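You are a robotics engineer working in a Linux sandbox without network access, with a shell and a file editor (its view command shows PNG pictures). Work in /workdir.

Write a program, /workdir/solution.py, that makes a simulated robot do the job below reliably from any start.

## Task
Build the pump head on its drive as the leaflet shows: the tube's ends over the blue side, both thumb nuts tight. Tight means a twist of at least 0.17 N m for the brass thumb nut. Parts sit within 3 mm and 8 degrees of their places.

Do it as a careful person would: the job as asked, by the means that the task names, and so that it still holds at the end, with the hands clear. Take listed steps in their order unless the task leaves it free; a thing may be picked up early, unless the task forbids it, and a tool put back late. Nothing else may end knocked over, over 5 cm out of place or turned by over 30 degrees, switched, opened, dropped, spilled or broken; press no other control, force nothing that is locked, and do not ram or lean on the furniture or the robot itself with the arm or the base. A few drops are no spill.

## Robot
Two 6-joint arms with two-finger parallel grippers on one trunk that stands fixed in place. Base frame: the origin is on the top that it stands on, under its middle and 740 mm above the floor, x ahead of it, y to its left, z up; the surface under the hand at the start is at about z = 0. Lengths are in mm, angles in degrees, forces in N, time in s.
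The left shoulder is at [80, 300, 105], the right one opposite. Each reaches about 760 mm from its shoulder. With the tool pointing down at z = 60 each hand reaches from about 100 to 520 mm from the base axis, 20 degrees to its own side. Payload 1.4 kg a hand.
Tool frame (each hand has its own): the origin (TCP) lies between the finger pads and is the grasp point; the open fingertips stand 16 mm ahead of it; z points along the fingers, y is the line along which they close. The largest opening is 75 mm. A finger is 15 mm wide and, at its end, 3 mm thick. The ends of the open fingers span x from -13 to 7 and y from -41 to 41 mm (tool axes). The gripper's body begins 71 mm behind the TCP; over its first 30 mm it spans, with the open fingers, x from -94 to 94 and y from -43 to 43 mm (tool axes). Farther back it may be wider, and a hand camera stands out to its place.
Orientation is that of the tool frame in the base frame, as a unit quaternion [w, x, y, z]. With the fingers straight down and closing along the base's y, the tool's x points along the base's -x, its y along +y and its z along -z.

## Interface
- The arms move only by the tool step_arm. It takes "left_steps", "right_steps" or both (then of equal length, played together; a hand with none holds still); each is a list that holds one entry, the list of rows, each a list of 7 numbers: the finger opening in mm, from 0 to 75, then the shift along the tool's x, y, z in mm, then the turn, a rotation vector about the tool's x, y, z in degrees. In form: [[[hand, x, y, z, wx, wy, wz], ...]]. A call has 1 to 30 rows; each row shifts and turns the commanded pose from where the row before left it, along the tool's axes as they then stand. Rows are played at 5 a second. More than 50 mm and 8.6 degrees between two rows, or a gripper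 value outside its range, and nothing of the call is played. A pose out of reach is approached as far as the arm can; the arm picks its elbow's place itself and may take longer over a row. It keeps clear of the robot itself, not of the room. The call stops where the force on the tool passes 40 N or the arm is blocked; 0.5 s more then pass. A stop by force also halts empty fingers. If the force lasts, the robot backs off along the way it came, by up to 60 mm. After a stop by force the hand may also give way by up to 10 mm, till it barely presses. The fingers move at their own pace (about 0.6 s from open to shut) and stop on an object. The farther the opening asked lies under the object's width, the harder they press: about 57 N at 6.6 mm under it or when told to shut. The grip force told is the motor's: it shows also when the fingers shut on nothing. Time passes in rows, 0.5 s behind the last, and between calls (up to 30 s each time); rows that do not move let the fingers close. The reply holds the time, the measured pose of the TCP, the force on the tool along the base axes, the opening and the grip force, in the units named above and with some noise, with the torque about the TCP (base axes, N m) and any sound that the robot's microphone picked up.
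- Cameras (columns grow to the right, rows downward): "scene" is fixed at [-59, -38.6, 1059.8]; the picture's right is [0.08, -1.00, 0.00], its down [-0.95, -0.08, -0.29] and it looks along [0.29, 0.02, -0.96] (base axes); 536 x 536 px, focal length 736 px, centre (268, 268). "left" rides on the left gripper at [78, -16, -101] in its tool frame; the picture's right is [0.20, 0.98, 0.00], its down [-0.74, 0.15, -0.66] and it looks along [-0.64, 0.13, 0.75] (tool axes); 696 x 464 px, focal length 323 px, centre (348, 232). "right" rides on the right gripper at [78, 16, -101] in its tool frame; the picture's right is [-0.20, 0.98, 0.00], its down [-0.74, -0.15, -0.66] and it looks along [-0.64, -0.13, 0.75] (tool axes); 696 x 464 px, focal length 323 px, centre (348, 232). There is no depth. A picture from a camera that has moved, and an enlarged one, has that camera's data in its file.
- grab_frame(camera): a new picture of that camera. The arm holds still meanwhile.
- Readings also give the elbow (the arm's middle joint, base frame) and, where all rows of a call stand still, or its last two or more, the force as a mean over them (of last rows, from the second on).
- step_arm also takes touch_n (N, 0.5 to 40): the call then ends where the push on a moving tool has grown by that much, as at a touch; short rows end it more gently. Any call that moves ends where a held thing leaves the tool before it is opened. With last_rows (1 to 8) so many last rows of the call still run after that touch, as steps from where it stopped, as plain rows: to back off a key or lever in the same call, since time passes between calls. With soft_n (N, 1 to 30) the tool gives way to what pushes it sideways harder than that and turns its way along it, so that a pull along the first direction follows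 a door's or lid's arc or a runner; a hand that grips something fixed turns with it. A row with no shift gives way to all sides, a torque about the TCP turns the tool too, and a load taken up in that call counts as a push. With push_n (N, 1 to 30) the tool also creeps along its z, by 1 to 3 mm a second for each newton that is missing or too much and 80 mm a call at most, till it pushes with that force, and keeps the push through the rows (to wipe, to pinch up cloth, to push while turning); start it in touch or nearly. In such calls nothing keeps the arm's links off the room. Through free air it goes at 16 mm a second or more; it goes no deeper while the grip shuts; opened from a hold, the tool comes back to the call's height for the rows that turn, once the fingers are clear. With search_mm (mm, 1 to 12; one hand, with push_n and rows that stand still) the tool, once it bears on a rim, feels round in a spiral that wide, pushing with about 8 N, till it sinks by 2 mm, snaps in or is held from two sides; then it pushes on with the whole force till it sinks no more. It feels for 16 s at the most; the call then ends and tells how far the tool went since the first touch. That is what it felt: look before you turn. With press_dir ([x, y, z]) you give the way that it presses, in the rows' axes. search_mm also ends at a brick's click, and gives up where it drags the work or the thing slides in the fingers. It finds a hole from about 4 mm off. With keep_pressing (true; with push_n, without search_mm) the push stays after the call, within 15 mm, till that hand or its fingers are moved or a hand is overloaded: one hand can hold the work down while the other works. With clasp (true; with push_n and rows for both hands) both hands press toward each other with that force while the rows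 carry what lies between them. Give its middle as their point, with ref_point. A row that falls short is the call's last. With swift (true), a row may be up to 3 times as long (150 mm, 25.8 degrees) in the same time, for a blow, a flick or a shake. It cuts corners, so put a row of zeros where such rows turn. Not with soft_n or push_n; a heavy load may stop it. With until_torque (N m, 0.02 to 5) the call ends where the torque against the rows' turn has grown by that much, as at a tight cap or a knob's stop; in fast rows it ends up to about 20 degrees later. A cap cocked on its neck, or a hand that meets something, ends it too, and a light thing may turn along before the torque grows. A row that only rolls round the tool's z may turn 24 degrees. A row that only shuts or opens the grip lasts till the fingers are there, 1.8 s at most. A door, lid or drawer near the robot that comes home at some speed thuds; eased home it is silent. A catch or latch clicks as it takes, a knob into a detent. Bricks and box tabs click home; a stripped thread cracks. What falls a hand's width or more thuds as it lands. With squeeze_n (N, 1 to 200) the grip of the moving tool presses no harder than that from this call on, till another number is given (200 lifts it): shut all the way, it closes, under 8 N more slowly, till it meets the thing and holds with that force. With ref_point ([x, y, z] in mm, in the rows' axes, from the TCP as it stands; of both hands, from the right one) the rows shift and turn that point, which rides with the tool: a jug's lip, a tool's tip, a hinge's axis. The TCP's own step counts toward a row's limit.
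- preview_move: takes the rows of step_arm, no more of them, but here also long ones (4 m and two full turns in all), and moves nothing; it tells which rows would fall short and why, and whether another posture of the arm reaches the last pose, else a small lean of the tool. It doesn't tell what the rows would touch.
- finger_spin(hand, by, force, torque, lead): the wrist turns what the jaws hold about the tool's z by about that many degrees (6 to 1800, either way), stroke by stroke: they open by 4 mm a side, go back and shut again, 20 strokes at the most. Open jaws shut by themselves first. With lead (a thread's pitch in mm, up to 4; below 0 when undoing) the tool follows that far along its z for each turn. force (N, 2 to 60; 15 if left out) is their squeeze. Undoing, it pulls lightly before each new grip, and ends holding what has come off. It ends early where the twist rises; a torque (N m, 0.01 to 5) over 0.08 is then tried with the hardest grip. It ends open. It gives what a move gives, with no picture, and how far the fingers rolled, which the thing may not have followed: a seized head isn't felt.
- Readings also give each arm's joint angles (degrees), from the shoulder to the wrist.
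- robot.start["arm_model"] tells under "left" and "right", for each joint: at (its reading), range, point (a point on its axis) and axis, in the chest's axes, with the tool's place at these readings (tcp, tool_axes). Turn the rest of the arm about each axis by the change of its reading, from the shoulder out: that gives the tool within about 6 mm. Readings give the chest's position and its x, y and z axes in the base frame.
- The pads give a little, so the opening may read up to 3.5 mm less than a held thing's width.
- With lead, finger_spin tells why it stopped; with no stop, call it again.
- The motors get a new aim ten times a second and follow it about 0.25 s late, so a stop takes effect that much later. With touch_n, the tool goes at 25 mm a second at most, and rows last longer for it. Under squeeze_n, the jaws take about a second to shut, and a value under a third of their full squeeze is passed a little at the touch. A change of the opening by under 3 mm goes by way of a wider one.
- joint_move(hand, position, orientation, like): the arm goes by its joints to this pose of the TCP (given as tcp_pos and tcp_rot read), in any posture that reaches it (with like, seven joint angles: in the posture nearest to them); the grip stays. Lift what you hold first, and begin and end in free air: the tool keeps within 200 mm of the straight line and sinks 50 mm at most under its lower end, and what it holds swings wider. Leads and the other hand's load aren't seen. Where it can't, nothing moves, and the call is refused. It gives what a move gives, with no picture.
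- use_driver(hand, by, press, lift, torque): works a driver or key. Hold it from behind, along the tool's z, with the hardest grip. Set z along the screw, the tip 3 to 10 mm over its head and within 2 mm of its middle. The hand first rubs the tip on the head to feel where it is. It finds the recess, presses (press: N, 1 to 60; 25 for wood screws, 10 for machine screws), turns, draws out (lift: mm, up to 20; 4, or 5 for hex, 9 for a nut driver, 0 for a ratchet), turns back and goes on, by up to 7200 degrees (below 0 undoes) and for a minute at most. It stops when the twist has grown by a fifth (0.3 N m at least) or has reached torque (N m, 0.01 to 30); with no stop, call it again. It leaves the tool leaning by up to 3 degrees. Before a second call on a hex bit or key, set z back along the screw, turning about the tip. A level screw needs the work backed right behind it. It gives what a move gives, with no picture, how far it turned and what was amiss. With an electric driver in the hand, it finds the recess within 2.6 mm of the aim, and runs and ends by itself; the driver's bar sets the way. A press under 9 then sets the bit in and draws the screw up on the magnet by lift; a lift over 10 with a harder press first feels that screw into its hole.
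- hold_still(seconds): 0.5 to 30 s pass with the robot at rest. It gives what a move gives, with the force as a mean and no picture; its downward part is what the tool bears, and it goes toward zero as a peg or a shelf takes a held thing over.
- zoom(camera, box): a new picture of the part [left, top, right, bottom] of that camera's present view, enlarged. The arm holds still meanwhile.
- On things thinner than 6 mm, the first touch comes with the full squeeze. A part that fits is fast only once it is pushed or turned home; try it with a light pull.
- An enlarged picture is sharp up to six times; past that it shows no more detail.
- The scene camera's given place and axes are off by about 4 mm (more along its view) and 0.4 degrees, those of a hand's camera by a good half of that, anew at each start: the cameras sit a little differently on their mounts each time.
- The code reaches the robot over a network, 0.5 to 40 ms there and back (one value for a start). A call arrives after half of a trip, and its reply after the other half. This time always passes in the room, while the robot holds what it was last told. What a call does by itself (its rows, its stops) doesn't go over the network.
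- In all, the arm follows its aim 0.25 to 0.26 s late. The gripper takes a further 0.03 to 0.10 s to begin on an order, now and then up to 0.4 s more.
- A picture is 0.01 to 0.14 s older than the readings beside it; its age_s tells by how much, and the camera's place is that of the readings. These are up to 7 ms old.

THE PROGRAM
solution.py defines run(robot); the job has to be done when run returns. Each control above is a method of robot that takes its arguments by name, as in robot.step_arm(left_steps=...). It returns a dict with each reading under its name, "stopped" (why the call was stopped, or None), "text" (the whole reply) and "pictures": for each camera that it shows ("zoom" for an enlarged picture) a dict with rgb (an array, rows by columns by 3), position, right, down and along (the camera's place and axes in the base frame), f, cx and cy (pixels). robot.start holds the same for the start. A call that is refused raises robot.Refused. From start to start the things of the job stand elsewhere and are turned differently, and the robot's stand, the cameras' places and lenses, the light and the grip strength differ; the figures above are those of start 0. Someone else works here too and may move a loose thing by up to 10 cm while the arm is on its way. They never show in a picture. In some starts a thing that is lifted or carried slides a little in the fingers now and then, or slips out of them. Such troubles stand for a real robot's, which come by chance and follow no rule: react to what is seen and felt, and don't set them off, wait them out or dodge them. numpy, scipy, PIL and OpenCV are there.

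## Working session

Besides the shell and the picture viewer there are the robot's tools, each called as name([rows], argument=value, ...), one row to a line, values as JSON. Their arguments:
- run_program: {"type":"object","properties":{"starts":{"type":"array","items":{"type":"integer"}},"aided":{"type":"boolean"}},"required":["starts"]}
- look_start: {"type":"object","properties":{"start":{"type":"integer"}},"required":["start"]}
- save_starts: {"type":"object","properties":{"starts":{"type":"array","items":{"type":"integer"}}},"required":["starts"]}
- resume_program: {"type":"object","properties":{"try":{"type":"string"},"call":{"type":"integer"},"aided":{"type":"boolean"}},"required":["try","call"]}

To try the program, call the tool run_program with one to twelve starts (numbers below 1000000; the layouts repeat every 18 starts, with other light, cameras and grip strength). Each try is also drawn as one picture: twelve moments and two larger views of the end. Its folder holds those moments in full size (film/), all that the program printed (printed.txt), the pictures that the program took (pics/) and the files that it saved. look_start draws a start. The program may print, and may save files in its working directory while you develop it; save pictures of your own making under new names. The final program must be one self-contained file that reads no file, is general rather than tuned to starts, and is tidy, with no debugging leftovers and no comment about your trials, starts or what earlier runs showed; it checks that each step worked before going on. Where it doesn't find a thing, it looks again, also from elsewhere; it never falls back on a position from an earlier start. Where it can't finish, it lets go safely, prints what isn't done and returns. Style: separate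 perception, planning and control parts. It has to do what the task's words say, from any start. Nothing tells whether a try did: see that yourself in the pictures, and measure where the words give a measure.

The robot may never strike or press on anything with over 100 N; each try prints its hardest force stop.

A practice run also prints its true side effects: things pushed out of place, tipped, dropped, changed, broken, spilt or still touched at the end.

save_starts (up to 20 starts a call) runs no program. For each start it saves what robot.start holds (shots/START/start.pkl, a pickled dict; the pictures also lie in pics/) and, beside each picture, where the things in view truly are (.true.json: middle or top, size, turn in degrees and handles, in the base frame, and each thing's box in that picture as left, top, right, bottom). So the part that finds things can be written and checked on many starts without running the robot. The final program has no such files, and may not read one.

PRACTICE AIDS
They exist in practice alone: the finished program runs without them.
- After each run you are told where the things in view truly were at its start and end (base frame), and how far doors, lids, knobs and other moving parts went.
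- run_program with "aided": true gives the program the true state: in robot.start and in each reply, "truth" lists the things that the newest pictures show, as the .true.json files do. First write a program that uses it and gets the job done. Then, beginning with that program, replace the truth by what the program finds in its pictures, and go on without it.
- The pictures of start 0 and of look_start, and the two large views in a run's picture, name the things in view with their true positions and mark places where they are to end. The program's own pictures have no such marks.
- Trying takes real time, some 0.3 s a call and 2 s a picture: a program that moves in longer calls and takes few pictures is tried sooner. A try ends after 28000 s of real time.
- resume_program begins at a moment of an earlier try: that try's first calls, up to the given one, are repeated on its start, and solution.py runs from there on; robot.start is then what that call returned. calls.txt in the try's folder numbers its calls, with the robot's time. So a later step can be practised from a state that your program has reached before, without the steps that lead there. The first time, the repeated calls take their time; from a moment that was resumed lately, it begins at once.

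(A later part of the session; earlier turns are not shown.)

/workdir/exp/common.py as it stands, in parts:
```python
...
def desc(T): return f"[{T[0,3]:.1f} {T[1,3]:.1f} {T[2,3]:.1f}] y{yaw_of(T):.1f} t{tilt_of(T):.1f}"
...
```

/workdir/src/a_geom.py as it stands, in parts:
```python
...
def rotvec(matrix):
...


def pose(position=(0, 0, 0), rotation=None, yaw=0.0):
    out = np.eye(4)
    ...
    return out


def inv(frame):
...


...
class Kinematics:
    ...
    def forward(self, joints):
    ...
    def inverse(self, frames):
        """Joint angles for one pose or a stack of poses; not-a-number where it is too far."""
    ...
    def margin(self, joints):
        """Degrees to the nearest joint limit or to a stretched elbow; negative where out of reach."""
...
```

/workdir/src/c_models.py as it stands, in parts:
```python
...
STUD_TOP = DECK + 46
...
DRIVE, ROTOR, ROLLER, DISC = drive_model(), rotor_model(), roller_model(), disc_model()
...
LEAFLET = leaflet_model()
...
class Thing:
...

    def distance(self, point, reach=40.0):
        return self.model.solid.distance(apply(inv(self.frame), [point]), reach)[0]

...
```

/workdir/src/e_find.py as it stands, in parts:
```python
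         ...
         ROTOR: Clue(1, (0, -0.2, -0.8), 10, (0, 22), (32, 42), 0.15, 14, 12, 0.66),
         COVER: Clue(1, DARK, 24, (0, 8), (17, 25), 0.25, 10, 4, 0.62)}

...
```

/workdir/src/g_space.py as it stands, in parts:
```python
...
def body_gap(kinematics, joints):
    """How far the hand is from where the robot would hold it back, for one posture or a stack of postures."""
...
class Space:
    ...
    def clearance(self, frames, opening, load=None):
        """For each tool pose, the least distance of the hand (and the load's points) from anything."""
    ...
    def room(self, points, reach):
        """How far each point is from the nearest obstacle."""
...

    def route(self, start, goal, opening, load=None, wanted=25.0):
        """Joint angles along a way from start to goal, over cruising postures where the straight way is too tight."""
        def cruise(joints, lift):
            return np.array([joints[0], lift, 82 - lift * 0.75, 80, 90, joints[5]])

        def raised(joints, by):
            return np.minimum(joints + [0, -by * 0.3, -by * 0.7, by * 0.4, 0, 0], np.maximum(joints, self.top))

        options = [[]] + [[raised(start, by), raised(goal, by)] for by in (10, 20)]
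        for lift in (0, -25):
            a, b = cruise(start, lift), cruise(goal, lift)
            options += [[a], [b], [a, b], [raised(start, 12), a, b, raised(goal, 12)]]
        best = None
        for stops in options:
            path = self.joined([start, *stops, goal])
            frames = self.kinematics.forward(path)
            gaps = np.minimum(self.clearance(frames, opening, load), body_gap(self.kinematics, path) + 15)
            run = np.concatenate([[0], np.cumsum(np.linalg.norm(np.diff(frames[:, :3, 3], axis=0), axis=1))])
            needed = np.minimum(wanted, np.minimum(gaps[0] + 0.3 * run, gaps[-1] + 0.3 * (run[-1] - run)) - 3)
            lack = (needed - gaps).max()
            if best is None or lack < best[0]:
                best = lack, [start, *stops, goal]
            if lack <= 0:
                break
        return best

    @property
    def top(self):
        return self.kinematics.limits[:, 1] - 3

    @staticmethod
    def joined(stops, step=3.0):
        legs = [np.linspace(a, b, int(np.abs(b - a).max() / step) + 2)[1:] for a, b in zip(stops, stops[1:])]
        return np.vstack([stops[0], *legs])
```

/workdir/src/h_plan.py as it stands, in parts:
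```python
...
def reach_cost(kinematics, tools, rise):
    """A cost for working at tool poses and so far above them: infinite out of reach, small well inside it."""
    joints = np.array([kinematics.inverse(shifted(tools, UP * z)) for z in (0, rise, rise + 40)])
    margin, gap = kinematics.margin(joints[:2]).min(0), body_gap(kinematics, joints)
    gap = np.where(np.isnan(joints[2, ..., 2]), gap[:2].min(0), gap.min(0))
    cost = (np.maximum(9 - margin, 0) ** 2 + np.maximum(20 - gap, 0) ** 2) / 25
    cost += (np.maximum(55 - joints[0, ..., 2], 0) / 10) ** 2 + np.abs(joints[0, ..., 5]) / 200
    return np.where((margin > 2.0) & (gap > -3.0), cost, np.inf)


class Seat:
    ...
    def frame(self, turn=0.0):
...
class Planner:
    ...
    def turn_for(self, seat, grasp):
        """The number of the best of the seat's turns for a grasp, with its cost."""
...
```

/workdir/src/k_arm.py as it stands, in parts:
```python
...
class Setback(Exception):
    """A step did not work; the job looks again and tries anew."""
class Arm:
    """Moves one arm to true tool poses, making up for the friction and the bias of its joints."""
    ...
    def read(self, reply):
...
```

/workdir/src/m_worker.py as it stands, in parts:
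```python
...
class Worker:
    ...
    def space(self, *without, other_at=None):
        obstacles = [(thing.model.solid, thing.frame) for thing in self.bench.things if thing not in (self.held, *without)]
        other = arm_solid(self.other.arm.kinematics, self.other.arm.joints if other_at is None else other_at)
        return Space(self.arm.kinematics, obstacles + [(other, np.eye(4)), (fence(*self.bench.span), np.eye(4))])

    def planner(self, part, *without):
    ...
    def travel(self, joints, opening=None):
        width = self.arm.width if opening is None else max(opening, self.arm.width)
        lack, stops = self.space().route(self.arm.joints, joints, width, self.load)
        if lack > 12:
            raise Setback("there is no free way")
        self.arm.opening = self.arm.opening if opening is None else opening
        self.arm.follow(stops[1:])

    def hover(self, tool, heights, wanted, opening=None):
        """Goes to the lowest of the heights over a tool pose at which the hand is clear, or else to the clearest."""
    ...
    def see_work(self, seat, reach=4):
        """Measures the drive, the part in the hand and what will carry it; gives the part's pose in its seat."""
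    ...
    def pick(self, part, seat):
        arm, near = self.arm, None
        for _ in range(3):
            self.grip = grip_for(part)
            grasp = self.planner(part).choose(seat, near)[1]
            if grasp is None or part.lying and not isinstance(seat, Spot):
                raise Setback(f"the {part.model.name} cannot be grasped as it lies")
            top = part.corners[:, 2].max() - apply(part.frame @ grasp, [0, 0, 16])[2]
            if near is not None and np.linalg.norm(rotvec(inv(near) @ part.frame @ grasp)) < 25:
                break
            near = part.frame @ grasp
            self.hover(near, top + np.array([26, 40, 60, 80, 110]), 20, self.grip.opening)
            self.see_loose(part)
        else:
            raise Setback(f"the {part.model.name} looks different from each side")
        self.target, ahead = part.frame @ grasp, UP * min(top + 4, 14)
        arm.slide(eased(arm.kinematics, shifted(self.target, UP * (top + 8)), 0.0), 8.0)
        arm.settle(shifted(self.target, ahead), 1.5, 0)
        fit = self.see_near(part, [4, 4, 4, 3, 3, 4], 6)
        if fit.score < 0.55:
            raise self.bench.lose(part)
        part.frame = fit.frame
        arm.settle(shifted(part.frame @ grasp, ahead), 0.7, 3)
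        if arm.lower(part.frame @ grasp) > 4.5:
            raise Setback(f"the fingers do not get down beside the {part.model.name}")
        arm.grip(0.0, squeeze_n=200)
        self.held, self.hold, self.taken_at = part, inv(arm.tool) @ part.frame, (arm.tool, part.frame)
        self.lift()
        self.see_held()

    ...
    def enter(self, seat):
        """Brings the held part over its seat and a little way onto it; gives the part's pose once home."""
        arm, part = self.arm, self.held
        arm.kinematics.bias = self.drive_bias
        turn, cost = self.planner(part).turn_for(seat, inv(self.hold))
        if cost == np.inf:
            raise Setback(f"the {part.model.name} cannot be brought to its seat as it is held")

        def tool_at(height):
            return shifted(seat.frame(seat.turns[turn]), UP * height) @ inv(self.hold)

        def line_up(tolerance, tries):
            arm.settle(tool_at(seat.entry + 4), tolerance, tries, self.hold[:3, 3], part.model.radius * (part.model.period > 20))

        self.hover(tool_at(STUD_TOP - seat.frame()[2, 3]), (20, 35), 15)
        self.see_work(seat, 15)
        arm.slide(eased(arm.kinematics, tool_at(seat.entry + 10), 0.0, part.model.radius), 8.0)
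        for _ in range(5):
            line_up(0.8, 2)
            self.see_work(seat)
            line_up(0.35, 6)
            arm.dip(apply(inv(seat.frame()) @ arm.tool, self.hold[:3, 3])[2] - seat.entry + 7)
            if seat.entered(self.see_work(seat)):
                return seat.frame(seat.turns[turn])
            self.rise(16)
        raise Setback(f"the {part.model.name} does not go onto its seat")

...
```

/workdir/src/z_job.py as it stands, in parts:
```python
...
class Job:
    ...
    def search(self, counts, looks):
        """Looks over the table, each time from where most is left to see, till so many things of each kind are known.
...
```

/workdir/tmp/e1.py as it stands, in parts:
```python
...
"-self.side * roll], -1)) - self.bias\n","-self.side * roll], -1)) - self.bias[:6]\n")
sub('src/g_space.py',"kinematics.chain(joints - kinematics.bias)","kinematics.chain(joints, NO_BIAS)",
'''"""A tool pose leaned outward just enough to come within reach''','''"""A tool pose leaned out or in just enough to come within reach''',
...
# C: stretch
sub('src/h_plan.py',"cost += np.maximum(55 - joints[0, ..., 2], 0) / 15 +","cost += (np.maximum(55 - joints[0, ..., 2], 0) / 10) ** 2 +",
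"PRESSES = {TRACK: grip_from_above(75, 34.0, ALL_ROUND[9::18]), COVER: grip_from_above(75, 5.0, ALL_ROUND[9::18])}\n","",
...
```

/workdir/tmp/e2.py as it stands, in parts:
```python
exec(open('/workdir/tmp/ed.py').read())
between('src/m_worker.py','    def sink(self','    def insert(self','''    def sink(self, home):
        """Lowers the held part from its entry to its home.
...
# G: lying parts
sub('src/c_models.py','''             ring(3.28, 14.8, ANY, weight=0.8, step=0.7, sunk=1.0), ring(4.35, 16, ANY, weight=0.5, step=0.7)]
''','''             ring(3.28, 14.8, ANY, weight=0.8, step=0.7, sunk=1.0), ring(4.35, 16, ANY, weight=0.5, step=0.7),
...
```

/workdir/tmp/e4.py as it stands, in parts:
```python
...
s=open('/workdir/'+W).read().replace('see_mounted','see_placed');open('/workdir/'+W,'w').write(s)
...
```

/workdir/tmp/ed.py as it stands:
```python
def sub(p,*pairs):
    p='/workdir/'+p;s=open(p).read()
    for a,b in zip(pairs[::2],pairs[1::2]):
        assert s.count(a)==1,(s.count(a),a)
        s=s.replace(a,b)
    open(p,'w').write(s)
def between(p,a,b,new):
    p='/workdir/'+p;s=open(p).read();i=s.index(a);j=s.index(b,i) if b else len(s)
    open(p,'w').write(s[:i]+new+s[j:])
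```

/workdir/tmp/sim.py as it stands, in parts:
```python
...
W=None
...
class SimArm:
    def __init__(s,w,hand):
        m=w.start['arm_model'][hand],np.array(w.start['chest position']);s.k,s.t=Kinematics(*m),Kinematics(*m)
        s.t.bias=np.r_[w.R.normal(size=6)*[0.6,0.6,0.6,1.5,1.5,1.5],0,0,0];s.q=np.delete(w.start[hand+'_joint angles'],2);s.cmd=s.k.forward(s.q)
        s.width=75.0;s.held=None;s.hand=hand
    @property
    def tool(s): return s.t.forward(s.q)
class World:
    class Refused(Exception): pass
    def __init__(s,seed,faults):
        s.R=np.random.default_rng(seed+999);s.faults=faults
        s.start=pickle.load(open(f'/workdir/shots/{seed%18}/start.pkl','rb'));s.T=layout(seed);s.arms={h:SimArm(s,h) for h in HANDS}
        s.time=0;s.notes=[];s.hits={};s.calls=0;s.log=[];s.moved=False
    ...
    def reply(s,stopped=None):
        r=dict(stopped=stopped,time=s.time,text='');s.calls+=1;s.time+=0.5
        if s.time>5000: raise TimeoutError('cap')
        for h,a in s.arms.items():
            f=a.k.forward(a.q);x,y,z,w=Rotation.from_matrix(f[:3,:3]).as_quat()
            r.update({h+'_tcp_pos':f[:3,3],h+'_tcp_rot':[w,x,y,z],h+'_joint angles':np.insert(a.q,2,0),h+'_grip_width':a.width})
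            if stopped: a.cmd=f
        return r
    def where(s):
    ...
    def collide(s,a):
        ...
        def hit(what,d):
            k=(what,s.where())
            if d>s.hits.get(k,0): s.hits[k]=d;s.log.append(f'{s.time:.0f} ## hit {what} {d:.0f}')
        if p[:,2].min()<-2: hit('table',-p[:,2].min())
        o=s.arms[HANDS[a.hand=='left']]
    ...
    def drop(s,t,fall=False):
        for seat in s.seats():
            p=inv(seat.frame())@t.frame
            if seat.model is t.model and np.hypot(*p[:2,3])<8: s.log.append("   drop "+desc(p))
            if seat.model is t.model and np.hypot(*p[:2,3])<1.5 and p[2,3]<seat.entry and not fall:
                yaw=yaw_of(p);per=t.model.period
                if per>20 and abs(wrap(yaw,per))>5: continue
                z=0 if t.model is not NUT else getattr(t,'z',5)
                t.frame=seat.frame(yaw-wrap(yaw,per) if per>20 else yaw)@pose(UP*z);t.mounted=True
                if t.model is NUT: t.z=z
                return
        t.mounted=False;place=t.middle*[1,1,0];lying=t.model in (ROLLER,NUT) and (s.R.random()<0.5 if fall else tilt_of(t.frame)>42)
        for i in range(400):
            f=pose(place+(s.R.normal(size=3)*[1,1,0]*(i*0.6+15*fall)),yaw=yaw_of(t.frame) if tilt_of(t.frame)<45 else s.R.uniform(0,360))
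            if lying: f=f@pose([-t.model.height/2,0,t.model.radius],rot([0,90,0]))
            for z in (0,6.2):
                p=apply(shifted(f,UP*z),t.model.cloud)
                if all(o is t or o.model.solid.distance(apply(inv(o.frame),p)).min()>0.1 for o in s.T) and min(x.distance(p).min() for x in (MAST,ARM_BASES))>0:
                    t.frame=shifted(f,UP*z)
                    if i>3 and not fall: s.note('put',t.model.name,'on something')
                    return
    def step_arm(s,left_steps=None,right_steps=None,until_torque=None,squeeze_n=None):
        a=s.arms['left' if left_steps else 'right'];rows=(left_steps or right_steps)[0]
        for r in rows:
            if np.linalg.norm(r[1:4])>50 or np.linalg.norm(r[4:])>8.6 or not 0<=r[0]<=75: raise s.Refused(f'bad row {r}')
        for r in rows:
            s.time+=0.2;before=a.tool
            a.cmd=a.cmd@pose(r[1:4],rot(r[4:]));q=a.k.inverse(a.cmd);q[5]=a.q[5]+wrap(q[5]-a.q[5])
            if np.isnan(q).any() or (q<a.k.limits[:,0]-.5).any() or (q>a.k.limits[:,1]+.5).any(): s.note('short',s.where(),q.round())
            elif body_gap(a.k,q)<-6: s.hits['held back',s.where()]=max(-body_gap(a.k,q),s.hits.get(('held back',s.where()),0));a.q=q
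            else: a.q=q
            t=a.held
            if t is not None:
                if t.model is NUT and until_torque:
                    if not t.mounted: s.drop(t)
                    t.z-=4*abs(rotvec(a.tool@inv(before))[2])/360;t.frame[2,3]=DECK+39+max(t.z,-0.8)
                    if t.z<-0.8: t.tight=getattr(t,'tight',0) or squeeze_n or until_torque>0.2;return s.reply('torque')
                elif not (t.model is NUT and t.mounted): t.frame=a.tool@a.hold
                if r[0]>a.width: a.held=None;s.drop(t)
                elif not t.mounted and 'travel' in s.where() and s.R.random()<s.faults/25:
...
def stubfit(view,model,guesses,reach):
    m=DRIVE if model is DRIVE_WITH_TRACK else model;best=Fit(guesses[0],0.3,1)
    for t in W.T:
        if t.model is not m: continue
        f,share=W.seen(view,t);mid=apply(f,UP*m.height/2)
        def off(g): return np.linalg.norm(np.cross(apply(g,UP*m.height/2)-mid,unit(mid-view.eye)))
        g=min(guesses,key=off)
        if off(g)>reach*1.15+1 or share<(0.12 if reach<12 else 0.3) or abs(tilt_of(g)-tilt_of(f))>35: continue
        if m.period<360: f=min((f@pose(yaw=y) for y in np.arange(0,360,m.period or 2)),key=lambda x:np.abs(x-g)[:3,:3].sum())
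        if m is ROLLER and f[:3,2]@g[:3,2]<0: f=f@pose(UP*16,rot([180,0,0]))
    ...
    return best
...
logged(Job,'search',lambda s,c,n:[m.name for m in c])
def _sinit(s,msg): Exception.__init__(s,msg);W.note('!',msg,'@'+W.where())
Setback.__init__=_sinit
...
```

```bash
cd /workdir && export OMP_NUM_THREADS=1 OPENBLAS_NUM_THREADS=1 && python3 - <<'E'
exec(open('tmp/ed.py').read())
sub('tmp/sim.py',"""            elif body_gap(a.k,q)<-6: s.hits['held back',s.where()]=max(-body_gap(a.k,q),s.hits.get(('held back',s.where()),0));a.q=q
            else: a.q=q
""","""            else:
                a.q=np.clip(a.q,q-Arm.FRICTION,q+Arm.FRICTION)
                if body_gap(a.k,q)<-6: s.hits['held back',s.where()]=max(-body_gap(a.k,q),s.hits.get(('held back',s.where()),0))
""","np.hypot(*p[:2,3])<1.5 and","np.hypot(*p[:2,3])<4 and")
E
time python3 tmp/sim.py -v 0 2>&1 | grep -v travel | head -60 | cut -c1-220; cat tmp/t2_hands.txt | grep -B1 FALSE
```

```text
5  search ['leaflet', 'drive', 'rotor', 'roller', 'disc', 'track', 'cover', 'nut']
168  search ['rotor']
188 l meet_drive 
191 l pick rotor [188.53 277.47   2.35] yaw -38.0 tilt 0.00 -> Seat [244.  67.  58.]
203 l enter 
   drop [-1.82  1.21  0.52] yaw -120.2 tilt 2.04
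221 l pick roller [414.96  79.03  -1.34] yaw -126.0 tilt 0.00 -> Seat [256.  54.  66.]
232 l enter 
243 ## hit hand-rotor 3
244 ## hit hand-rotor 3
   drop [-0.1  -1.19 -8.46] yaw 35.1 tilt 1.26
251 r meet_drive 
255 r pick roller [104.03  34.31   0.86] yaw -170.0 tilt 0.00 -> Seat [249.  84.  66.]
267 r enter 
   drop [  1.3    0.59 -11.69] yaw 50.1 tilt 1.24
290 l pick roller [417.02 263.45  -1.78] yaw 169.0 tilt 0.00 -> Seat [226.  63.  67.]
300 l enter 
   drop [-0.18 -0.78 -7.93] yaw 115.0 tilt 1.54
319 l pick disc [323.32 229.    13.76] yaw -109.0 tilt 0.00 -> Seat [244.  67.  83.]
332 l enter 
   drop [-0.3  -1.09  0.05] yaw -0.2 tilt 2.63
345 l pick track [ 206.04 -161.31    5.76] yaw -135.0 tilt 0.00 -> Seat [244.  67.  58.]
359 l enter 
   drop [-0.95  0.6  -4.74] yaw -0.0 tilt 1.33
381 r pick cover [ 341.1  -250.95   17.8 ] yaw -99.0 tilt 0.00 -> Seat [244.  67.  92.]
391 r enter 
   drop [ -1.13  -0.73 -11.16] yaw 0.1 tilt 1.25
404 ## hit hand-cover 2
410 l pick nut [399.69 -58.04  -0.87] yaw 148.0 tilt 0.00 -> Thread [192.  84.  97.]
423 l enter 
   drop [-0.59 -0.09 -0.31] yaw 6.2 tilt 2.31
439 ## hit hand-cover 2
   drop [0.   0.   3.34] yaw 6.2 tilt 0.00
449 ## hit hand-cover 2
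451 l tighten 
   drop [0.   0.   1.68] yaw 6.2 tilt 0.00
   drop [0.   0.   0.01] yaw 6.2 tilt 0.00
   drop [ 0.   0.  -0.8] yaw 6.2 tilt 0.00
   drop [ 0.   0.  -0.8] yaw 6.2 tilt 0.00
   drop [ 0.   0.  -0.8] yaw 6.2 tilt 0.00
508 r pick nut [ 463.56 -252.41    1.14] yaw -98.0 tilt 0.00 -> Thread [295.  50.  97.]
521 r enter 
529 ## short enter [ 55.  34.  55.  89.  72. -81.]
529 ## short enter [ 55.  34.  55.  89.  72. -81.]
530 ## short enter [ 55.  36.  56.  89.  73. -80.]
530 ## short enter [ 55.  36.  56.  89.  73. -80.]
531 ## short enter [ 55.  36.  56.  89.  73. -80.]
532 ## short enter [ 55.  36.  56.  89.  73. -80.]
532 ## short enter [ 55.  36.  56.  89.  73. -80.]
532 ## short enter [ 55.  36.  56.  89.  73. -80.]
534 ## ! a pose is out of reach @enter
534 l get_clear 
535 r get_clear 
536 ## short get_clear [ 55.  36.  54.  89.  73. -80.]
536 ## short get_clear [ 55.  36.  54.  89.  73. -80.]
538 r put_down 
552 l meet_drive 
555 l pick nut [290. -75.   0.] yaw -90.0 tilt 0.00 -> Thread [295.  45.  97.]
566 l enter 
   drop [-0.37  0.59 -0.27] yaw 28.3 tilt 1.84
18 right1 18s drie *96|rotd |houd |trak *68 *30|disc |nutt *81 *78|rolr *73 55|rotr |covr *89 *88
    FALSE ['leaflet[701. 220.]']
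--
21 left1 33s drie *95 *94|rotd 70|houd |trak *93|disc *84|nutt |rolr *67 55|rotr |covr *38 *30
    FALSE ['rotor board[ 285. -152.]']
real	0m39.058s
user	0m27.113s
sys	0m1.047s
```

```bash
cd /workdir && export OMP_NUM_THREADS=1 OPENBLAS_NUM_THREADS=1 && python3 - <<'E'
exec(open('tmp/ed.py').read())
sub('tmp/sim.py',"if stopped: a.cmd=f","if stopped and a is s.last: a.cmd=f","a=s.arms['left' if left_steps else 'right'];","a=s.last=s.arms['left' if left_steps else 'right'];",
"            k=(what,s.where())\n","            k=(what,s.where())\n            if k[1] in ('sink','release','release/lift') or what=='hand-cover' and d<3 and ('twist' in k[1] or 'tighten' in k[1]): return\n",
'''            if seat.model is t.model and np.hypot(*p[:2,3])<8: s.log.append("   drop "+desc(p))\n''','')
E
sleep 500; cat tmp/t2_hands.txt | wc -l
```

```text
84
```

```bash
cd /workdir && export OMP_NUM_THREADS=1 OPENBLAS_NUM_THREADS=1 && sleep 100; pgrep -f t2.py | wc -l; grep -B1 FALSE tmp/t2_hands.txt | cut -c1-200; python3 - <<'E'
import re
for k in ('nutt','rolr','rotr','covr','disc','trak','drie'):
    t=[];f=[]
    for l in open('/workdir/tmp/t2_hands.txt'):
        m=re.search(k+r' ([^|\n]*)',l)
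        if m:
            for x in m.group(1).split(): (t if x[0]=='*' else f).append(int(x.strip('*')))
    print(k,'false',sorted(f)[::-1][:12],'true',[x for x in sorted(t) if x>50][:40],len(t))
E
```

```text
0
18 right1 18s drie *96|rotd |houd |trak *68 *30|disc |nutt *81 *78|rolr *73 55|rotr |covr *89 *88
    FALSE ['leaflet[701. 220.]']
--
21 left1 33s drie *95 *94|rotd 70|houd |trak *93|disc *84|nutt |rolr *67 55|rotr |covr *38 *30
    FALSE ['rotor board[ 285. -152.]']
--
24 left1 14s drie *52|rotd 79|houd 68|trak |disc *32|nutt *90 *84|rolr *88 *82|rotr |covr 
    FALSE ['rotor board[ 258. -165.]']
24 right0 12s drie |rotd |houd 70|trak *69|disc |nutt |rolr |rotr |covr 
    FALSE ['housing board[ 400. -165.]']
--
26 right0 16s drie |rotd |houd *33|trak |disc |nutt |rolr |rotr |covr 68 *32
    FALSE ['cover[ 517. -154.]']
--
27 left1 15s drie *94 *69 *63|rotd *71|houd |trak |disc *92|nutt *84|rolr *85 *78|rotr |covr 
    FALSE ['leaflet[688. -36.]']
--
28 left1 21s drie |rotd 72|houd |trak *86 *86 *30|disc |nutt *78|rolr *62 58 58|rotr |covr 
    FALSE ['rotor board[517.  -7.]']
--
30 left1 13s drie *82|rotd 72|houd *33|trak |disc *53|nutt *90|rolr *68|rotr |covr *86
    FALSE ['rotor board[ 287. -157.]']
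30 right0 13s drie |rotd |houd *13|trak |disc |nutt |rolr |rotr |covr 67
    FALSE ['cover[489. -20.]']
--
33 right1 12s drie *75 69|rotd |houd *24|trak |disc |nutt *65 64|rolr |rotr |covr 
    FALSE ['leaflet[707. 187.]']
--
34 right0 17s drie *93 *92|rotd |houd *73|trak *66|disc |nutt *81|rolr |rotr *73|covr *50
    FALSE ['leaflet[ 689. -108.]']
--
35 right1 14s drie *58|rotd *73|houd 59|trak |disc *91|nutt *78 *78|rolr |rotr *23|covr 69
    FALSE ['cover[ 510. -228.]']
nutt false [66, 65, 65, 65, 64, 64, 63, 62, 61, 60, 60, 60] true [52, 61, 63, 63, 64, 65, 66, 68, 73, 76, 77, 77, 78, 78, 78, 78, 78, 79, 80, 81, 81, 82, 84, 84, 84, 84, 85, 85, 85, 86, 86, 87, 88, 88, 88, 88, 89, 89, 90, 90] 45
rolr false [69, 68, 64, 64, 62, 61, 61, 61, 60, 60, 60, 60] true [51, 54, 56, 56, 58, 61, 62, 63, 63, 65, 67, 67, 68, 68, 68, 69, 69, 70, 71, 71, 71, 71, 72, 72, 72, 73, 73, 74, 75, 75, 75, 75, 76, 76, 77, 77, 77, 78, 78, 78] 68
rotr false [57, 56, 55] true [61, 71, 73, 73, 81, 81, 85, 86, 89, 89, 90, 91, 91, 92, 93, 94, 95] 23
covr false [69, 68, 67, 56, 55] true [61, 68, 76, 77, 86, 86, 86, 86, 87, 87, 88, 88, 89, 89] 26
disc false [57] true [53, 60, 69, 84, 87, 88, 89, 89, 89, 90, 90, 91, 91, 91, 91, 91, 92, 92, 92, 92, 92, 92, 93, 93, 94, 94, 97] 33
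trak false [] true [52, 64, 66, 66, 67, 68, 69, 86, 86, 87, 87, 91, 91, 91, 91, 91, 92, 93, 94] 32
drie false [69, 57] true [52, 58, 63, 65, 66, 67, 69, 70, 72, 72, 73, 75, 75, 75, 76, 77, 78, 82, 87, 88, 91, 92, 92, 92, 93, 93, 93, 93, 94, 94, 95, 95, 95, 95, 95, 96, 96, 96, 96, 96] 47
```

```bash
cd /workdir && export OMP_NUM_THREADS=1 OPENBLAS_NUM_THREADS=1 && sed -i 's/(17, 25), 0.25, 10, 4, 0.62)/(17, 25), 0.25, 10, 4, 0.7)/' src/e_find.py && time timeout 570 python3 tmp/sim.py $(seq 0 17) 2>&1 | cut -c1-600
```

```text
0 ok 668s cpu 27  ! a pose is out of reach @enter [hand-cover  2] [hand-track twist 3]
1 ok 807s cpu 35  ! the roller is not where it was @pick [hand-cover  2]
2 FAILED 305s cpu 17 Not done: track and all after it, because there is no free way. | The hands are not parked, because there is no free way. ! there is no free way @enter/travel; ! there is no free way @leave/travel x13 
4 ok 597s cpu 24   
3 ok 736s cpu 45  ! the drive is not where it was @enter; ! a pose is out of reach @enter [hand-cover  2]
6 ok 718s cpu 28   
5 ok 723s cpu 49  ! a pose is out of reach @enter [hand-cover  2]
7 ok 567s cpu 25  ! the drive is not where it was @enter [hand-cover leave/release 2] [hand-cover  2]
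9 ok 739s cpu 27   [hand-track twist 3] [hand-cover  2]
8 ok 1267s cpu 57  ! no track can be found @ 
10 ok 644s cpu 27  ! a pose is out of reach @enter 
11 ok 642s cpu 26   [hand-cover  2]
13 ok 610s cpu 41   [hand-cover  2]
14 ok 623s cpu 31   [hand-leaflet pick 7]
15 ok 607s cpu 23   [hand-leaflet pick 4] [hand-cover  2]
12 FAILED 807s cpu 116 Not done: nuts and all after it, because the drive is not where it was. ! the drive is not where it was @enter x6; ! the drive is not where it was @tighten 
16 ok 477s cpu 20   [table pick 2]
17 ok 1159s cpu 36  ! no roller can be found @ [cover-base pick/lift 8]
real	5m39.922s
user	10m33.037s
sys	0m13.919s
```

```bash
cd /workdir && export OMP_NUM_THREADS=1 OPENBLAS_NUM_THREADS=1 && (python3 tmp/sim.py -v 0 > tmp/s0.txt & python3 tmp/sim.py -v 2 > tmp/s2.txt; wait); grep -B6 -A3 "out of reach" tmp/s0.txt | head -20 | cut -c1-200; grep -B8 -A3 -m1 "no free way" tmp/s2.txt | cut -c1-200; grep -B12 -A25 -m1 "no free way" runs/030_start56/trace.txt | grep -v -E "refine|hunt|match" | cut -c1-200
```

```text
451 l travel [ 49.   0. 105.  80.  90.  88.] -> [54.  6. 95. 81. 89. 30.] [192.  84. 149.]
505 l travel [54.  6. 96. 80. 89. 30.] -> [ -8. -28. 100.  82.  90.   0.] [232. 328. 241.]
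508 r pick nut [ 463.56 -252.41    1.14] yaw -98.0 tilt 0.00 -> Thread [295.  50.  97.]
508 r travel [ -8. -27.  99.  82.  90.   0.] -> [ 7. 25. 89. 53. 92. 13.] [ 460. -252.   58.]
518 r enter 
518 r travel [ 7. 28. 88. 53. 92. 14.] -> [ 56.  32.  59.  83.  75. -61.] [296.  47. 146.]
528 ## ! a pose is out of reach @enter
528 l get_clear 
529 r get_clear 
532 r put_down 
--
584 l travel [42. 27. 75. 84. 89. 47.] -> [39. 18. 80. 84. 89. 83.] [295.  46. 149.]
637 l tighten 
637 l travel [39. 18. 82. 83. 89. 83.] -> [54.  5. 96. 81. 89. 30.] [192.  79. 148.]
663 l get_clear 
664 r get_clear 
666 l travel [54.  5. 97. 80. 89. 30.] -> [ -8. -28. 100.  82.  90.   0.] [236. 326. 242.]
0 ok 668s cpu 28  ! a pose is out of reach @enter [hand-cover  2] [hand-track twist 3]
226 l travel [ -8. -27.  99.  82.  90.   0.] -> [  1.   6. 113.  60.  92. -38.] [315. 322.  63.]
235 l enter 
235 l travel [  1.   8. 116.  57.  92. -37.] -> [26. 21. 77. 81. 92. 13.] [343. 151. 141.]
249 l travel [26. 23. 77. 81. 92. 13.] -> [ -8. -28. 100.  82.  90.   0.] [228. 318. 237.]
251 r pick track [  -9.81 -117.46    0.05] yaw -71.0 tilt 0.00 -> Seat [343. 151.  59.]
251 r travel [ -8. -29.  99.  82.  90.  -0.] -> [ 92. -28. 127.  59.  68. -46.] [ 20. -92. 128.]
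265 r enter 
265 r travel [ 90. -25. 138.  47.  68. -48.] -> [ 60.  47.  30.  82. 114.  47.] [340. 111. 168.]
265 ## ! there is no free way @enter/travel
265 l get_clear 
266 r get_clear 
269 r put_down 
 202   256s     r slide -> miss [1.27 0.99 2.26] F [0.6, 0.1, 0.7] T [-0.02, -0.05, 0.03]
 203   258s     r settle -> miss [ 0.65 -1.76 -4.11] rot [-0.72 -0.16 -0.26]
 205   259s     r settle -> miss [ 0.06 -0.65 -1.15] rot [-0.49 -0.31  0.29]
 206   261s     r slide -> miss [0.08 1.54 2.03] F [1.0, -0.6, 1.4] T [0.01, -0.01, 0.02]
 207   262s     r lower -> -5.0
 209   265s     r slide -> miss [ -0.23  -4.55 -12.96] F [0.8, 0.0, -2.0] T [0.05, 0.02, 0.03]
 210   265s     r see_held -> hold [14.44 38.25 34.6 ] axis [-27.58  -0.04 -50.23] width 13.0
 210   265s   r insert (seat[ 0.  0. 58.])
 210   265s     r enter (seat[ 0.  0. 58.])
 210   265s       SETBACK in travel there is no free way
 210   265s  recover ()
 210   265s   l get_clear ()
 212   267s   r get_clear ()
 214   270s     r slide -> miss [-0.21 -1.88 -4.43] F [0.5, -0.1, -2.4] T [0.07, -0.02, -0.03]
 215   270s   r put_down ((spot[425.0 -360.0 0.0] y0.0 t0.0 spot[125.0 75.0 0.0] y0.0 t0.0 spot[230.0 -360.0 0.0] y0.0 t0.0))
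 215   270s     SETBACK in travel there is no free way
 215   270s  recover ()
 215   270s   l get_clear ()
 217   272s   r get_clear ()
 219   273s   r put_down ((spot[425.0 -360.0 0.0] y0.0 t0.0 spot[125.0 75.0 0.0] y0.0 t0.0 spot[230.0 -360.0 0.0] y0.0 t0.0))
 219   273s     SETBACK in travel there is no free way
 219   273s  recover ()
 219   273s   l get_clear ()
 221   276s   r get_clear ()
 223   277s   r put_down ((spot[425.0 -360.0 0.0] y0.0 t0.0 spot[125.0 75.0 0.0] y0.0 t0.0 spot[230.0 -360.0 0.0] y0.0 t0.0))
 223   277s     SETBACK in travel there is no free way
 223   277s  recover ()
 223   277s   l get_clear ()
 225   279s   r get_clear ()
 227   280s   r put_down ((spot[425.0 -360.0 0.0] y0.0 t0.0 spot[125.0 75.0 0.0] y0.0 t0.0 spot[230.0 -360.0 0.0] y0.0 t0.0))
 228   283s     !! stopped step_arm stopped in row 10 (right hand): the held thing left the tool; the commanded pose is now the measured one
 228   283s     SETBACK in travel the right arm was stopped on its way: stopped in row 10 (right hand): the held thing left the tool; the commanded pose is now the measured one
 228   283s  recover ()
 228   283s   l get_clear ()
 230   285s   r get_clear ()
```

```bash
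cd /workdir && export OMP_NUM_THREADS=1 OPENBLAS_NUM_THREADS=1 && python3 - <<'E'
exec(open('tmp/ed.py').read())
sub('tmp/sim.py',"        if off(g)>reach*1.15+1 or","        if m is DRIVE: W.log.append(f'   drive off {off(g):.0f} reach {reach} share {share:.2f} turn {min(np.linalg.norm(rotvec(inv(g)@f)) for g in guesses):.0f}')\n        if off(g)>reach*1.15+1 or")
E
(python3 tmp/sim.py -v 12 > tmp/s0.txt & python3 tmp/sim.py -v 14 > tmp/s2.txt; wait); grep -B12 -A3 -m2 "not where" tmp/s0.txt | head -60 | cut -c1-200; grep -B5 -A3 -m1 "leaflet" tmp/s2.txt | cut -c1-200;  grep -B5 -A3 "hit hand-leaflet" tmp/s2.txt | cut -c1-200
```

```text
   drive off 0 reach 5.0 share 0.90 turn 0
   drive off 0 reach 5.0 share 0.92 turn 0
   drive off 0 reach 5.0 share 0.91 turn 0
   drive off 0 reach 5.0 share 0.91 turn 0
534 l travel [44. 30. 62. 84. 96. 58.] -> [ -8. -28. 100.  82.  90.   0.] [236. 332. 240.]
537 r pick nut [ 204.46 -345.62    0.12] yaw 54.0 tilt 0.00 -> Thread [443.  60.  96.]
537 r travel [ -8. -29.  99.  82.  90.  -0.] -> [ -1. -44. 147.  56. 115.  48.] [ 201. -341.   55.]
550 r enter 
550 r travel [ -1. -35. 145.  60. 120.  68.] -> [ 41.  46.  34.  72.  75. -32.] [441.  54. 146.]
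   drive off 1 reach 15 share 0.17 turn 0
   drive off 1 reach 45 share 0.17 turn 0
   drive off 1 reach 110 share 0.17 turn 0
555 ## ! the drive is not where it was @enter
555 l get_clear 
557 r get_clear 
558 r put_down 
--
   drive off 1 reach 110 share 1.00 turn 0
572 l meet_drive 
572 l travel [ -8. -27.  99.  82.  90.   0.] -> [38. 24. 60. 84. 90. -0.] [353.  68. 186.]
   drive off 15 reach 40 share 0.88 turn 3
   drive off 0 reach 5.0 share 0.88 turn 0
575 l pick nut [185.   0.   0.] yaw 150.0 tilt 0.00 -> Thread [441.  60.  97.]
575 l travel [38. 24. 60. 84. 90.  0.] -> [ 67.   4. 117.  40.  83. -13.] [184.   4.  56.]
586 l enter 
586 l travel [ 67.   5. 119.  39.  83. -13.] -> [ 35.  39.  47.  84. 105.  57.] [437.  58. 146.]
   drive off 0 reach 15 share 0.27 turn 0
   drive off 0 reach 45 share 0.27 turn 0
   drive off 0 reach 110 share 0.27 turn 0
592 ## ! the drive is not where it was @enter
592 l get_clear 
593 r get_clear 
595 l put_down 
5  search ['leaflet', 'drive', 'rotor', 'roller', 'disc', 'track', 'cover', 'nut']
25 l travel [ -8. -28. 100.  82.  90.   0.] -> [15.  0. 95. 85. 90. 55.] [286. 202. 167.]
48 l travel [15. -1. 96. 85. 90. 55.] -> [15. 20. 68. 85. 90.  0.] [387. 212. 178.]
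70 l travel [15. 19. 69. 85. 90.  0.] -> [15.  0. 95. 85. 90.  0.] [278. 242. 167.]
   drive off 0 reach 5.0 share 0.56 turn 0
   drive off 0 reach 5.0 share 0.56 turn 0
   drive off 0 reach 5.0 share 0.56 turn 0
501 r pick nut [ 471.68 -199.76    1.57] yaw -46.0 tilt 0.00 -> Thread [ 265. -161.   96.]
501 r travel [ 34.  24.  70.  83.  90. -34.] -> [ 18.  42.  61.  77.  92. -54.] [ 472. -200.   59.]
510 ## hit hand-leaflet 2
510 ## hit hand-leaflet 3
510 ## hit hand-leaflet 5
510 ## hit hand-leaflet 7
514 r enter 
514 r travel [ 18.  45.  59.  78.  93. -39.] -> [ 38.   4.  94.  82.  93. -21.] [ 265. -161.  144.]
   drive off 0 reach 15 share 0.82 turn 0
```

```bash
cd /workdir && cat runs/030_start*/trace.txt | grep -E "(refine|hunt) drive" | sed -E 's/.*(refine|hunt) drive s([0-9.]+) v([0-9.]+).*/\1 \3 \2/' | python3 -c "
import sys,collections,numpy as np
d=collections.defaultdict(list)
for l in sys.stdin:
    k,v,s=l.split();d[k,v].append(float(s))
for k in sorted(d): print(k,len(d[k]),np.percentile(d[k],[0,10,50,90]).round(2))
"
```

```text
('hunt', '0.3') 4 [0.88 0.89 0.9  0.93]
('hunt', '0.4') 18 [0.67 0.69 0.88 0.93]
('hunt', '0.5') 27 [0.64 0.68 0.87 0.95]
('hunt', '0.6') 46 [0.69 0.75 0.84 0.93]
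('hunt', '0.7') 37 [0.68 0.77 0.84 0.93]
('hunt', '0.8') 30 [0.47 0.7  0.82 0.92]
('hunt', '0.9') 36 [0.64 0.71 0.89 0.94]
('hunt', '1.0') 11 [0.83 0.84 0.88 0.92]
('refine', '0.2') 1 [0.87 0.87 0.87 0.87]
('refine', '0.3') 15 [0.82 0.84 0.89 0.95]
('refine', '0.4') 67 [0.31 0.77 0.88 0.91]
('refine', '0.5') 89 [0.64 0.75 0.83 0.94]
('refine', '0.6') 118 [0.46 0.76 0.82 0.92]
('refine', '0.7') 127 [0.26 0.76 0.87 0.93]
('refine', '0.8') 68 [0.41 0.7  0.86 0.93]
('refine', '0.9') 36 [0.58 0.73 0.9  0.92]
('refine', '1.0') 10 [0.84 0.86 0.9  0.92]
```

```bash
cd /workdir && grep -n -E "drive|SETBACK|see_work|travel" runs/030_start66/trace.txt | awk -F: '$1>380' | grep -A40 -m1 "travel" | cut -c1-190 | head -5; grep -E "(refine|hunt) drive s.* v0.[0-3]" runs/030_start*/trace.txt | cut -c1-170 | head -50
```

```text
431: 207   278s     l travel -> q [-0. 15. 99. 62. 87. 47.] at [382. 270.  72.]
448: 217   289s       l travel -> q [31. 30. 61. 83. 87. 91.] at [395.  39. 145.]
449: 218   289s         hunt drive s0.93 v0.6 pic218 moved [-0.4  0.4 -1.2 -0.  -0.1  0.1]
450: 218   289s       l see_drive -> bias [ 0.52  3.97 -5.46  3.95  3.13 -6.66]
454: 219   289s       l see_work -> [-1.9 -1.7 50.1] y-120.8 t3.8 lag [ 0.02  0.29  0.27  0.3  -0.21  0.27] F [-0.2, -0.4, 1.1] T [0.02, 0.02, -0.02]
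runs/030_start57/trace.txt: 235   304s         refine drive s0.93 v0.3 pic235 moved [-0.5 -0.2 -0.  -0.2  0.3  0. ]
runs/030_start60/trace.txt: 222   294s         hunt drive s0.90 v0.3 pic222 moved [-2.6 -2.9 -5.2 -0.6 -0.6  0.2]
runs/030_start60/trace.txt: 227   299s         refine drive s0.84 v0.3 pic227 moved [ 1.5  0.8  1.2 -0.1 -0.2  0.3]
runs/030_start60/trace.txt: 234   307s         refine drive s0.84 v0.3 pic234 moved [ 1.7  0.6  0.   0.3  0.1 -0.1]
runs/030_start60/trace.txt: 240   314s         refine drive s0.86 v0.3 pic240 moved [ 0.8  0.8  3.8  0.8 -0.  -0. ]
runs/030_start60/trace.txt: 250   326s         refine drive s0.84 v0.3 pic250 moved [ 0.8 -1.1 -0.6 -0.4  0.5 -0.1]
runs/030_start61/trace.txt: 215   280s         refine drive s0.96 v0.3 pic215 moved [ 1.7  0.3 -0.   0.  -0.  -0.3]
runs/030_start61/trace.txt: 224   291s         refine drive s0.95 v0.3 pic224 moved [-0.6  0.1 -0.1 -0.  -0.   0.2]
runs/030_start61/trace.txt: 230   298s       refine drive s0.95 v0.3 pic230 moved [-0.7 -0.2  0.5  0.1  0.   0. ]
runs/030_start62/trace.txt: 267   349s         refine drive s0.84 v0.3 pic267 moved [ 0.2  0.5 -0.5 -0.6  0.2 -0.2]
runs/030_start64/trace.txt: 359   428s         refine drive s0.94 v0.3 pic359 moved [ 0.6  1.4 -0.  -1.   0.1  0.1]
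runs/030_start64/trace.txt: 368   436s         hunt drive s0.94 v0.3 pic368 moved [ 0.9  0.   1.1 -0.2 -0.1  0.1]
runs/030_start64/trace.txt: 375   446s       refine drive s0.87 v0.2 pic375 moved [ 0.  -0.2 -0.7 -0.3  0.  -0.2]
runs/030_start64/trace.txt: 771  1214s       hunt drive s0.88 v0.3 pic771 moved [-3.  -1.9 -2.   0.2  0.4  0. ]
runs/030_start66/trace.txt: 282   379s         hunt drive s0.90 v0.3 pic282 moved [ 2.2  1.   0.1  0.4 -0.8  0.5]
runs/030_start66/trace.txt: 288   385s         refine drive s0.89 v0.3 pic288 moved [ 0.  -0.8  0.2 -0.8 -0.2 -0. ]
runs/030_start66/trace.txt: 297   396s         refine drive s0.93 v0.3 pic297 moved [-2.6  0.5  1.1  0.7  1.4 -0.9]
runs/030_start70/trace.txt: 288   370s         refine drive s0.94 v0.3 pic288 moved [-1.1  0.6 -0.4  0.2  0.6  0.1]
runs/030_start71/trace.txt: 241   302s         refine drive s0.82 v0.3 pic241 moved [-0.1  0.5 -0.2  0.1  0.  -0.1]
runs/030_start71/trace.txt: 245   305s         refine drive s0.87 v0.3 pic245 moved [ 0.6  0.8 -0.5  0.4 -0.3 -0.1]
```

```bash
cd /workdir && export OMP_NUM_THREADS=1 OPENBLAS_NUM_THREADS=1 && cat > tmp/e5.py <<'E'
exec(open('tmp/ed.py').read())
between('src/g_space.py','    def route(self','    @staticmethod\n    def joined','''    def tightness(self, stops, opening, load, wanted=25.0):
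        """The share by which a way along postures lacks the room wanted; less is wanted near ends that are tight."""
        path = self.joined(stops)
        frames = self.kinematics.forward(path)
        gaps = np.minimum(self.clearance(frames, opening, load), body_gap(self.kinematics, path) + 15)
        run = np.concatenate([[0], np.cumsum(np.linalg.norm(np.diff(frames[:, :3, 3], axis=0), axis=1))])
        needed = np.minimum(wanted, np.minimum(gaps[0] + 0.3 * run, gaps[-1] + 0.3 * (run[-1] - run)) - 3)
        return ((needed - gaps) / (np.maximum(needed, 0) + 10)).max()

    def route(self, start, goal, opening, load=None):
        """A way between two postures as (tightness, stops): straight, over cruising postures, or else bent by trial."""
        def cruise(joints, lift):
            return np.array([joints[0], lift, 82 - lift * 0.75, 80, 90, joints[5]])

        def raised(joints, by):
            return joints + [0, -by * 0.3, -by * 0.7, by * 0.4, 0, 0]

        def rated(between):
            stops = [start, *np.clip(np.reshape(between, (-1, 6)), *(self.kinematics.limits + [3, -3]).T), goal]
            return self.tightness(stops, opening, load), stops

        options = [[]] + [[raised(start, by), raised(goal, by)] for by in (10, 20)]
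        for lift in (0, -25):
            a, b = cruise(start, lift), cruise(goal, lift)
            options += [[a], [b], [a, b], [raised(start, 12), a, b, raised(goal, 12)]]
        ways, dice = [], np.random.default_rng(0)
        for between in options:
            ways.append(rated(between))
            if ways[-1][0] <= 0:
                return ways[-1]
        best = min(ways, key=first)
        for count in range(240):
            if best[0] < 0.1 + count / 800:
                break
            between = best[1][1:-1] if count % 2 else []
            if not len(between):
                shares = np.sort(dice.choice([0, 0.3, 0.7, 1], (2, 6)), 0)
                between = [raised(start + (goal - start) * share, dice.uniform(0, 20)) for share in shares]
            best = min(best, rated(between + dice.normal(size=np.shape(between)) * dice.uniform(0, 10)), key=first)
        return best

''')
sub('src/m_worker.py','''        lack, stops = self.space().route(self.arm.joints, joints, width, self.load)
        if lack > 12:''','''        tightness, stops = self.space().route(self.arm.joints, joints, width, self.load)
        if tightness > 0.6:''',
'obstacles = [(thing.model.solid, thing.frame) for thing','obstacles = [thing.obstacle for thing',
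'''        turn, cost = self.planner(part).turn_for(seat, inv(self.hold))
        if cost == np.inf:
            raise Setback(f"the {part.model.name} cannot be brought to its seat as it is held")

''','\n',
'''        self.hover(tool_at(STUD_TOP - seat.frame()[2, 3]), (20, 35), 15)
        self.see_work(seat, 15)
''','''        for _ in range(3):
            turn, cost = self.planner(part).turn_for(seat, inv(self.hold))
            if cost == np.inf:
                raise Setback(f"the {part.model.name} cannot be brought to its seat as it is held")
            self.hover(tool_at(STUD_TOP - seat.frame()[2, 3]), (20, 35), 15)
            self.see_work(seat, 15)
            if arm.kinematics.margin(arm.kinematics.inverse(tool_at(seat.entry + 4))) > 0.5:
                break
''')
sub('src/c_models.py','''    def distance(self, point, reach=40.0):
        return self.model''','''    @property
    def obstacle(self):
        """The solid to keep clear of, with its pose; the leaflet is only seen from afar and gets more room."""
        return self.model.solid, self.frame @ pose([0, -15 * (self.model is LEAFLET), 0])

    def distance(self, point, reach=40.0):
        return self.model''')
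sub('src/h_plan.py','cost = (np.maximum(9 - margin, 0) ** 2 + np.maximum(20 - gap, 0) ** 2) / 25','cost = np.maximum(9 - margin, 0) ** 2 / 15 + np.maximum(20 - gap, 0) ** 2 / 25')
sub('tmp/sim.py','share<(0.12 if reach<12 else 0.3)','share<(0.12 if reach<12 or m is DRIVE and reach<20 else 0.3)',"        if m is DRIVE: W.log","        if m is DRIVE and share<0.3: W.log")
E
python3 tmp/e5.py && time timeout 570 python3 tmp/sim.py 0 2 3 5 7 10 12 14 15 $(seq 100 112) 2>&1 | cut -c1-600
```

```text
0 ok 691s cpu 32  ! a pose is out of reach @pick; ! a pose is out of reach @enter 
2 ok 617s cpu 41  ! a pose is out of reach @enter [hand-housing board pick 2] [table pick 3] [table leave 8] [table leave/release 8] [hand-cover  2]
3 ok 694s cpu 40  ! a pose is out of reach @enter [table leave 4] [table leave/release 4]
5 ok 667s cpu 44   [table leave 11] [table leave/release 11]
7 ok 530s cpu 24   [hand-cover  2]
12 ok 672s cpu 36   
10 ok 683s cpu 49  ! a pose is out of reach @enter x2 
15 ok 609s cpu 25   [hand-leaflet pick 4] [hand-cover  2]
14 ok 624s cpu 33   
100 ok 604s cpu 25   [hand-cover  2]
101 ok 599s cpu 24   [hand-cover  2]
103 ok 642s cpu 23   [hand-cover  2]
102 ok 657s cpu 39   [hand-drive pick 3]
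104 ok 633s cpu 24   
105 ok 622s cpu 24   [hand-cover  2]
106 ok 530s cpu 40  ! the nut is not in the hand as it should be @pick [hand-base pick 22] [held back pick 22] [held back pick/lift 22] [hand-base pick/lift 22] [held back get_clear 17] [hand-base get_clear 21] [held back get_clear/lift 15] [hand-base get_clear/lift 21] [hand-cover  2]
107 ok 582s cpu 32   
109 ok 657s cpu 29   [hand-cover  2]
108 ok 1123s cpu 55  ! no rotor can be found @ [hand-track twist 2] [table leave/release 2]
110 ok 681s cpu 38   
111 ok 553s cpu 22   
112 ok 534s cpu 23   
real	6m7.912s
user	11m36.156s
sys	0m17.509s
```

```bash
cd /workdir && export OMP_NUM_THREADS=1 OPENBLAS_NUM_THREADS=1 && python3 - <<'E'
exec(open('tmp/ed.py').read())
sub('tmp/sim.py',"def _sinit(s,msg):","""_post=Arm.posture
def _posture(s,tool):
    q=s.kinematics.inverse(tool)
    if s.kinematics.margin(q)<-2: W.log.append(f'   posture {q.round()} bias {s.kinematics.bias.round(1)} in '+'/'.join(f'{f.name}:{f.lineno}' for f in traceback.extract_stack()[-5:-1]))
    return _post(s,tool)
Arm.posture=_posture
def _sinit(s,msg):""")
E
(python3 tmp/sim.py -v 0 10 > tmp/s0.txt; python3 tmp/sim.py -v 2 106 > tmp/s2.txt; wait); grep -B4 "posture" tmp/s0.txt tmp/s2.txt | cut -c1-220; grep -B5 -m1 "hand-base" tmp/s2.txt | cut -c1-200
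```

```text
tmp/s0.txt-394 r travel [  9.   6. 114.  56.  93.  27.] -> [63. 33. 55. 83. 88.  1.] [242.  65. 151.]
tmp/s0.txt-411 r travel [63. 34. 55. 84. 88.  0.] -> [ -8. -28. 100.  82.  90.   0.] [ 242. -330.  242.]
tmp/s0.txt-414 l pick nut [399.69 -58.04  -0.87] yaw 148.0 tilt 0.00 -> Thread [192.  84.  97.]
tmp/s0.txt-414 l travel [ -8. -27. 101.  82.  90.   0.] -> [ 51.  55.  41.  85.  89. -99.] [400. -58.  56.]
tmp/s0.txt:   posture [  50.   49.   56.   76.   89. -126.] bias [ 0.1 -0.8  0.  -0.7  0.9 -1.  -0.6  1.  -0.4] in fetch:141/g:192/pick:274/settle:136
--
tmp/s0.txt-437 r pick nut [ 463.56 -252.41    1.14] yaw -98.0 tilt 0.00 -> Thread [192.  79.  97.]
tmp/s0.txt-437 r travel [63. 21. 64. 84. 90.  0.] -> [ 7. 26. 87. 54. 89.  4.] [ 460. -253.   58.]
tmp/s0.txt-449 r enter 
tmp/s0.txt-449 r travel [ 7. 28. 88. 53. 89.  4.] -> [ 70.  29.  63.  83.  74. -64.] [194.  77. 146.]
tmp/s0.txt:   posture [  70.   32.   62.   91.   73. -102.] bias [-0.2 -0.2 -0.2 -1.4  2.2  0.8 -0.4 -0.2 -0.6] in g:192/enter:348/line_up:334/settle:136
--
tmp/s0.txt-468 l pick nut [ 306.36 -140.91    6.26] yaw 166.9 tilt 0.06 -> Thread [437.  20.  97.]
tmp/s0.txt-468 l travel [ 24.  32.  57.  83. 102.  59.] -> [61. 39. 66. 49. 93.  6.] [ 303. -137.   62.]
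tmp/s0.txt-480 l enter 
tmp/s0.txt-480 l travel [61. 39. 69. 47. 93.  6.] -> [ 40.  42.  41.  84. 111.  55.] [432.  19. 146.]
tmp/s0.txt:   posture [ 40.  49.  31.  94. 114.  75.] bias [ 0.5  0.6  0.6 -0.1  1.1  1.7 -0.7 -0.1 -0.4] in g:192/enter:348/line_up:334/settle:136
--
tmp/s0.txt-510 r travel [44. 41. 36. 82. 90.  0.] -> [ 69.  -6. 127.  28.  96.  12.] [182.  -5.  55.]
tmp/s0.txt-523 r enter 
tmp/s0.txt-523 r travel [ 71.  -3. 126.  32. 105.  29.] -> [ 35.  41.  42.  76.  65. -49.] [438.  14. 146.]
tmp/s0.txt-526 r travel [ 35.  40.  42.  76.  66. -48.] -> [ 35.  43.  39.  79.  65. -51.] [438.  14. 146.]
tmp/s0.txt:   posture [ 34.  nan  nan  nan  60. -72.] bias [ 0.4  1.1  0.3 -0.5  1.4  1.1 -0.1  0.5 -0.3] in g:192/enter:348/line_up:334/settle:136
--
tmp/s2.txt-333 ## hit hand-housing board 2
tmp/s2.txt-333 ## hit table 3
tmp/s2.txt-336 l enter 
tmp/s2.txt-336 l travel [ 60.  64.  31.  55.  85. -12.] -> [ 35.  20.  77.  78. 120.  83.] [387. 122. 147.]
tmp/s2.txt:   posture [ 34.  33.  65.  95. 118. 122.] bias [ 0.  -0.8  0.2  1.3 -2.4 -1.2 -0.1  0.2  0.5] in g:192/enter:348/line_up:334/settle:136
296 l travel [ 48. -12. 134.  60.  90. -34.] -> [31.  9. 91. 79. 90. 41.] [293. 132. 145.]
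320 l tighten 
320 l travel [31. 14. 89. 81. 91. 40.] -> [30.  9. 90. 81. 90. 45.] [292. 132. 148.]
374 l pick nut [143.1  240.66  -0.86] yaw 134.1 tilt 0.44 -> Thread [399. 115.  96.]
374 l travel [31. 10. 91. 80. 90. 45.] -> [ 30. -35. 133.  78.  92.  25.] [142. 241. 110.]
382 ## hit hand-base 3
```

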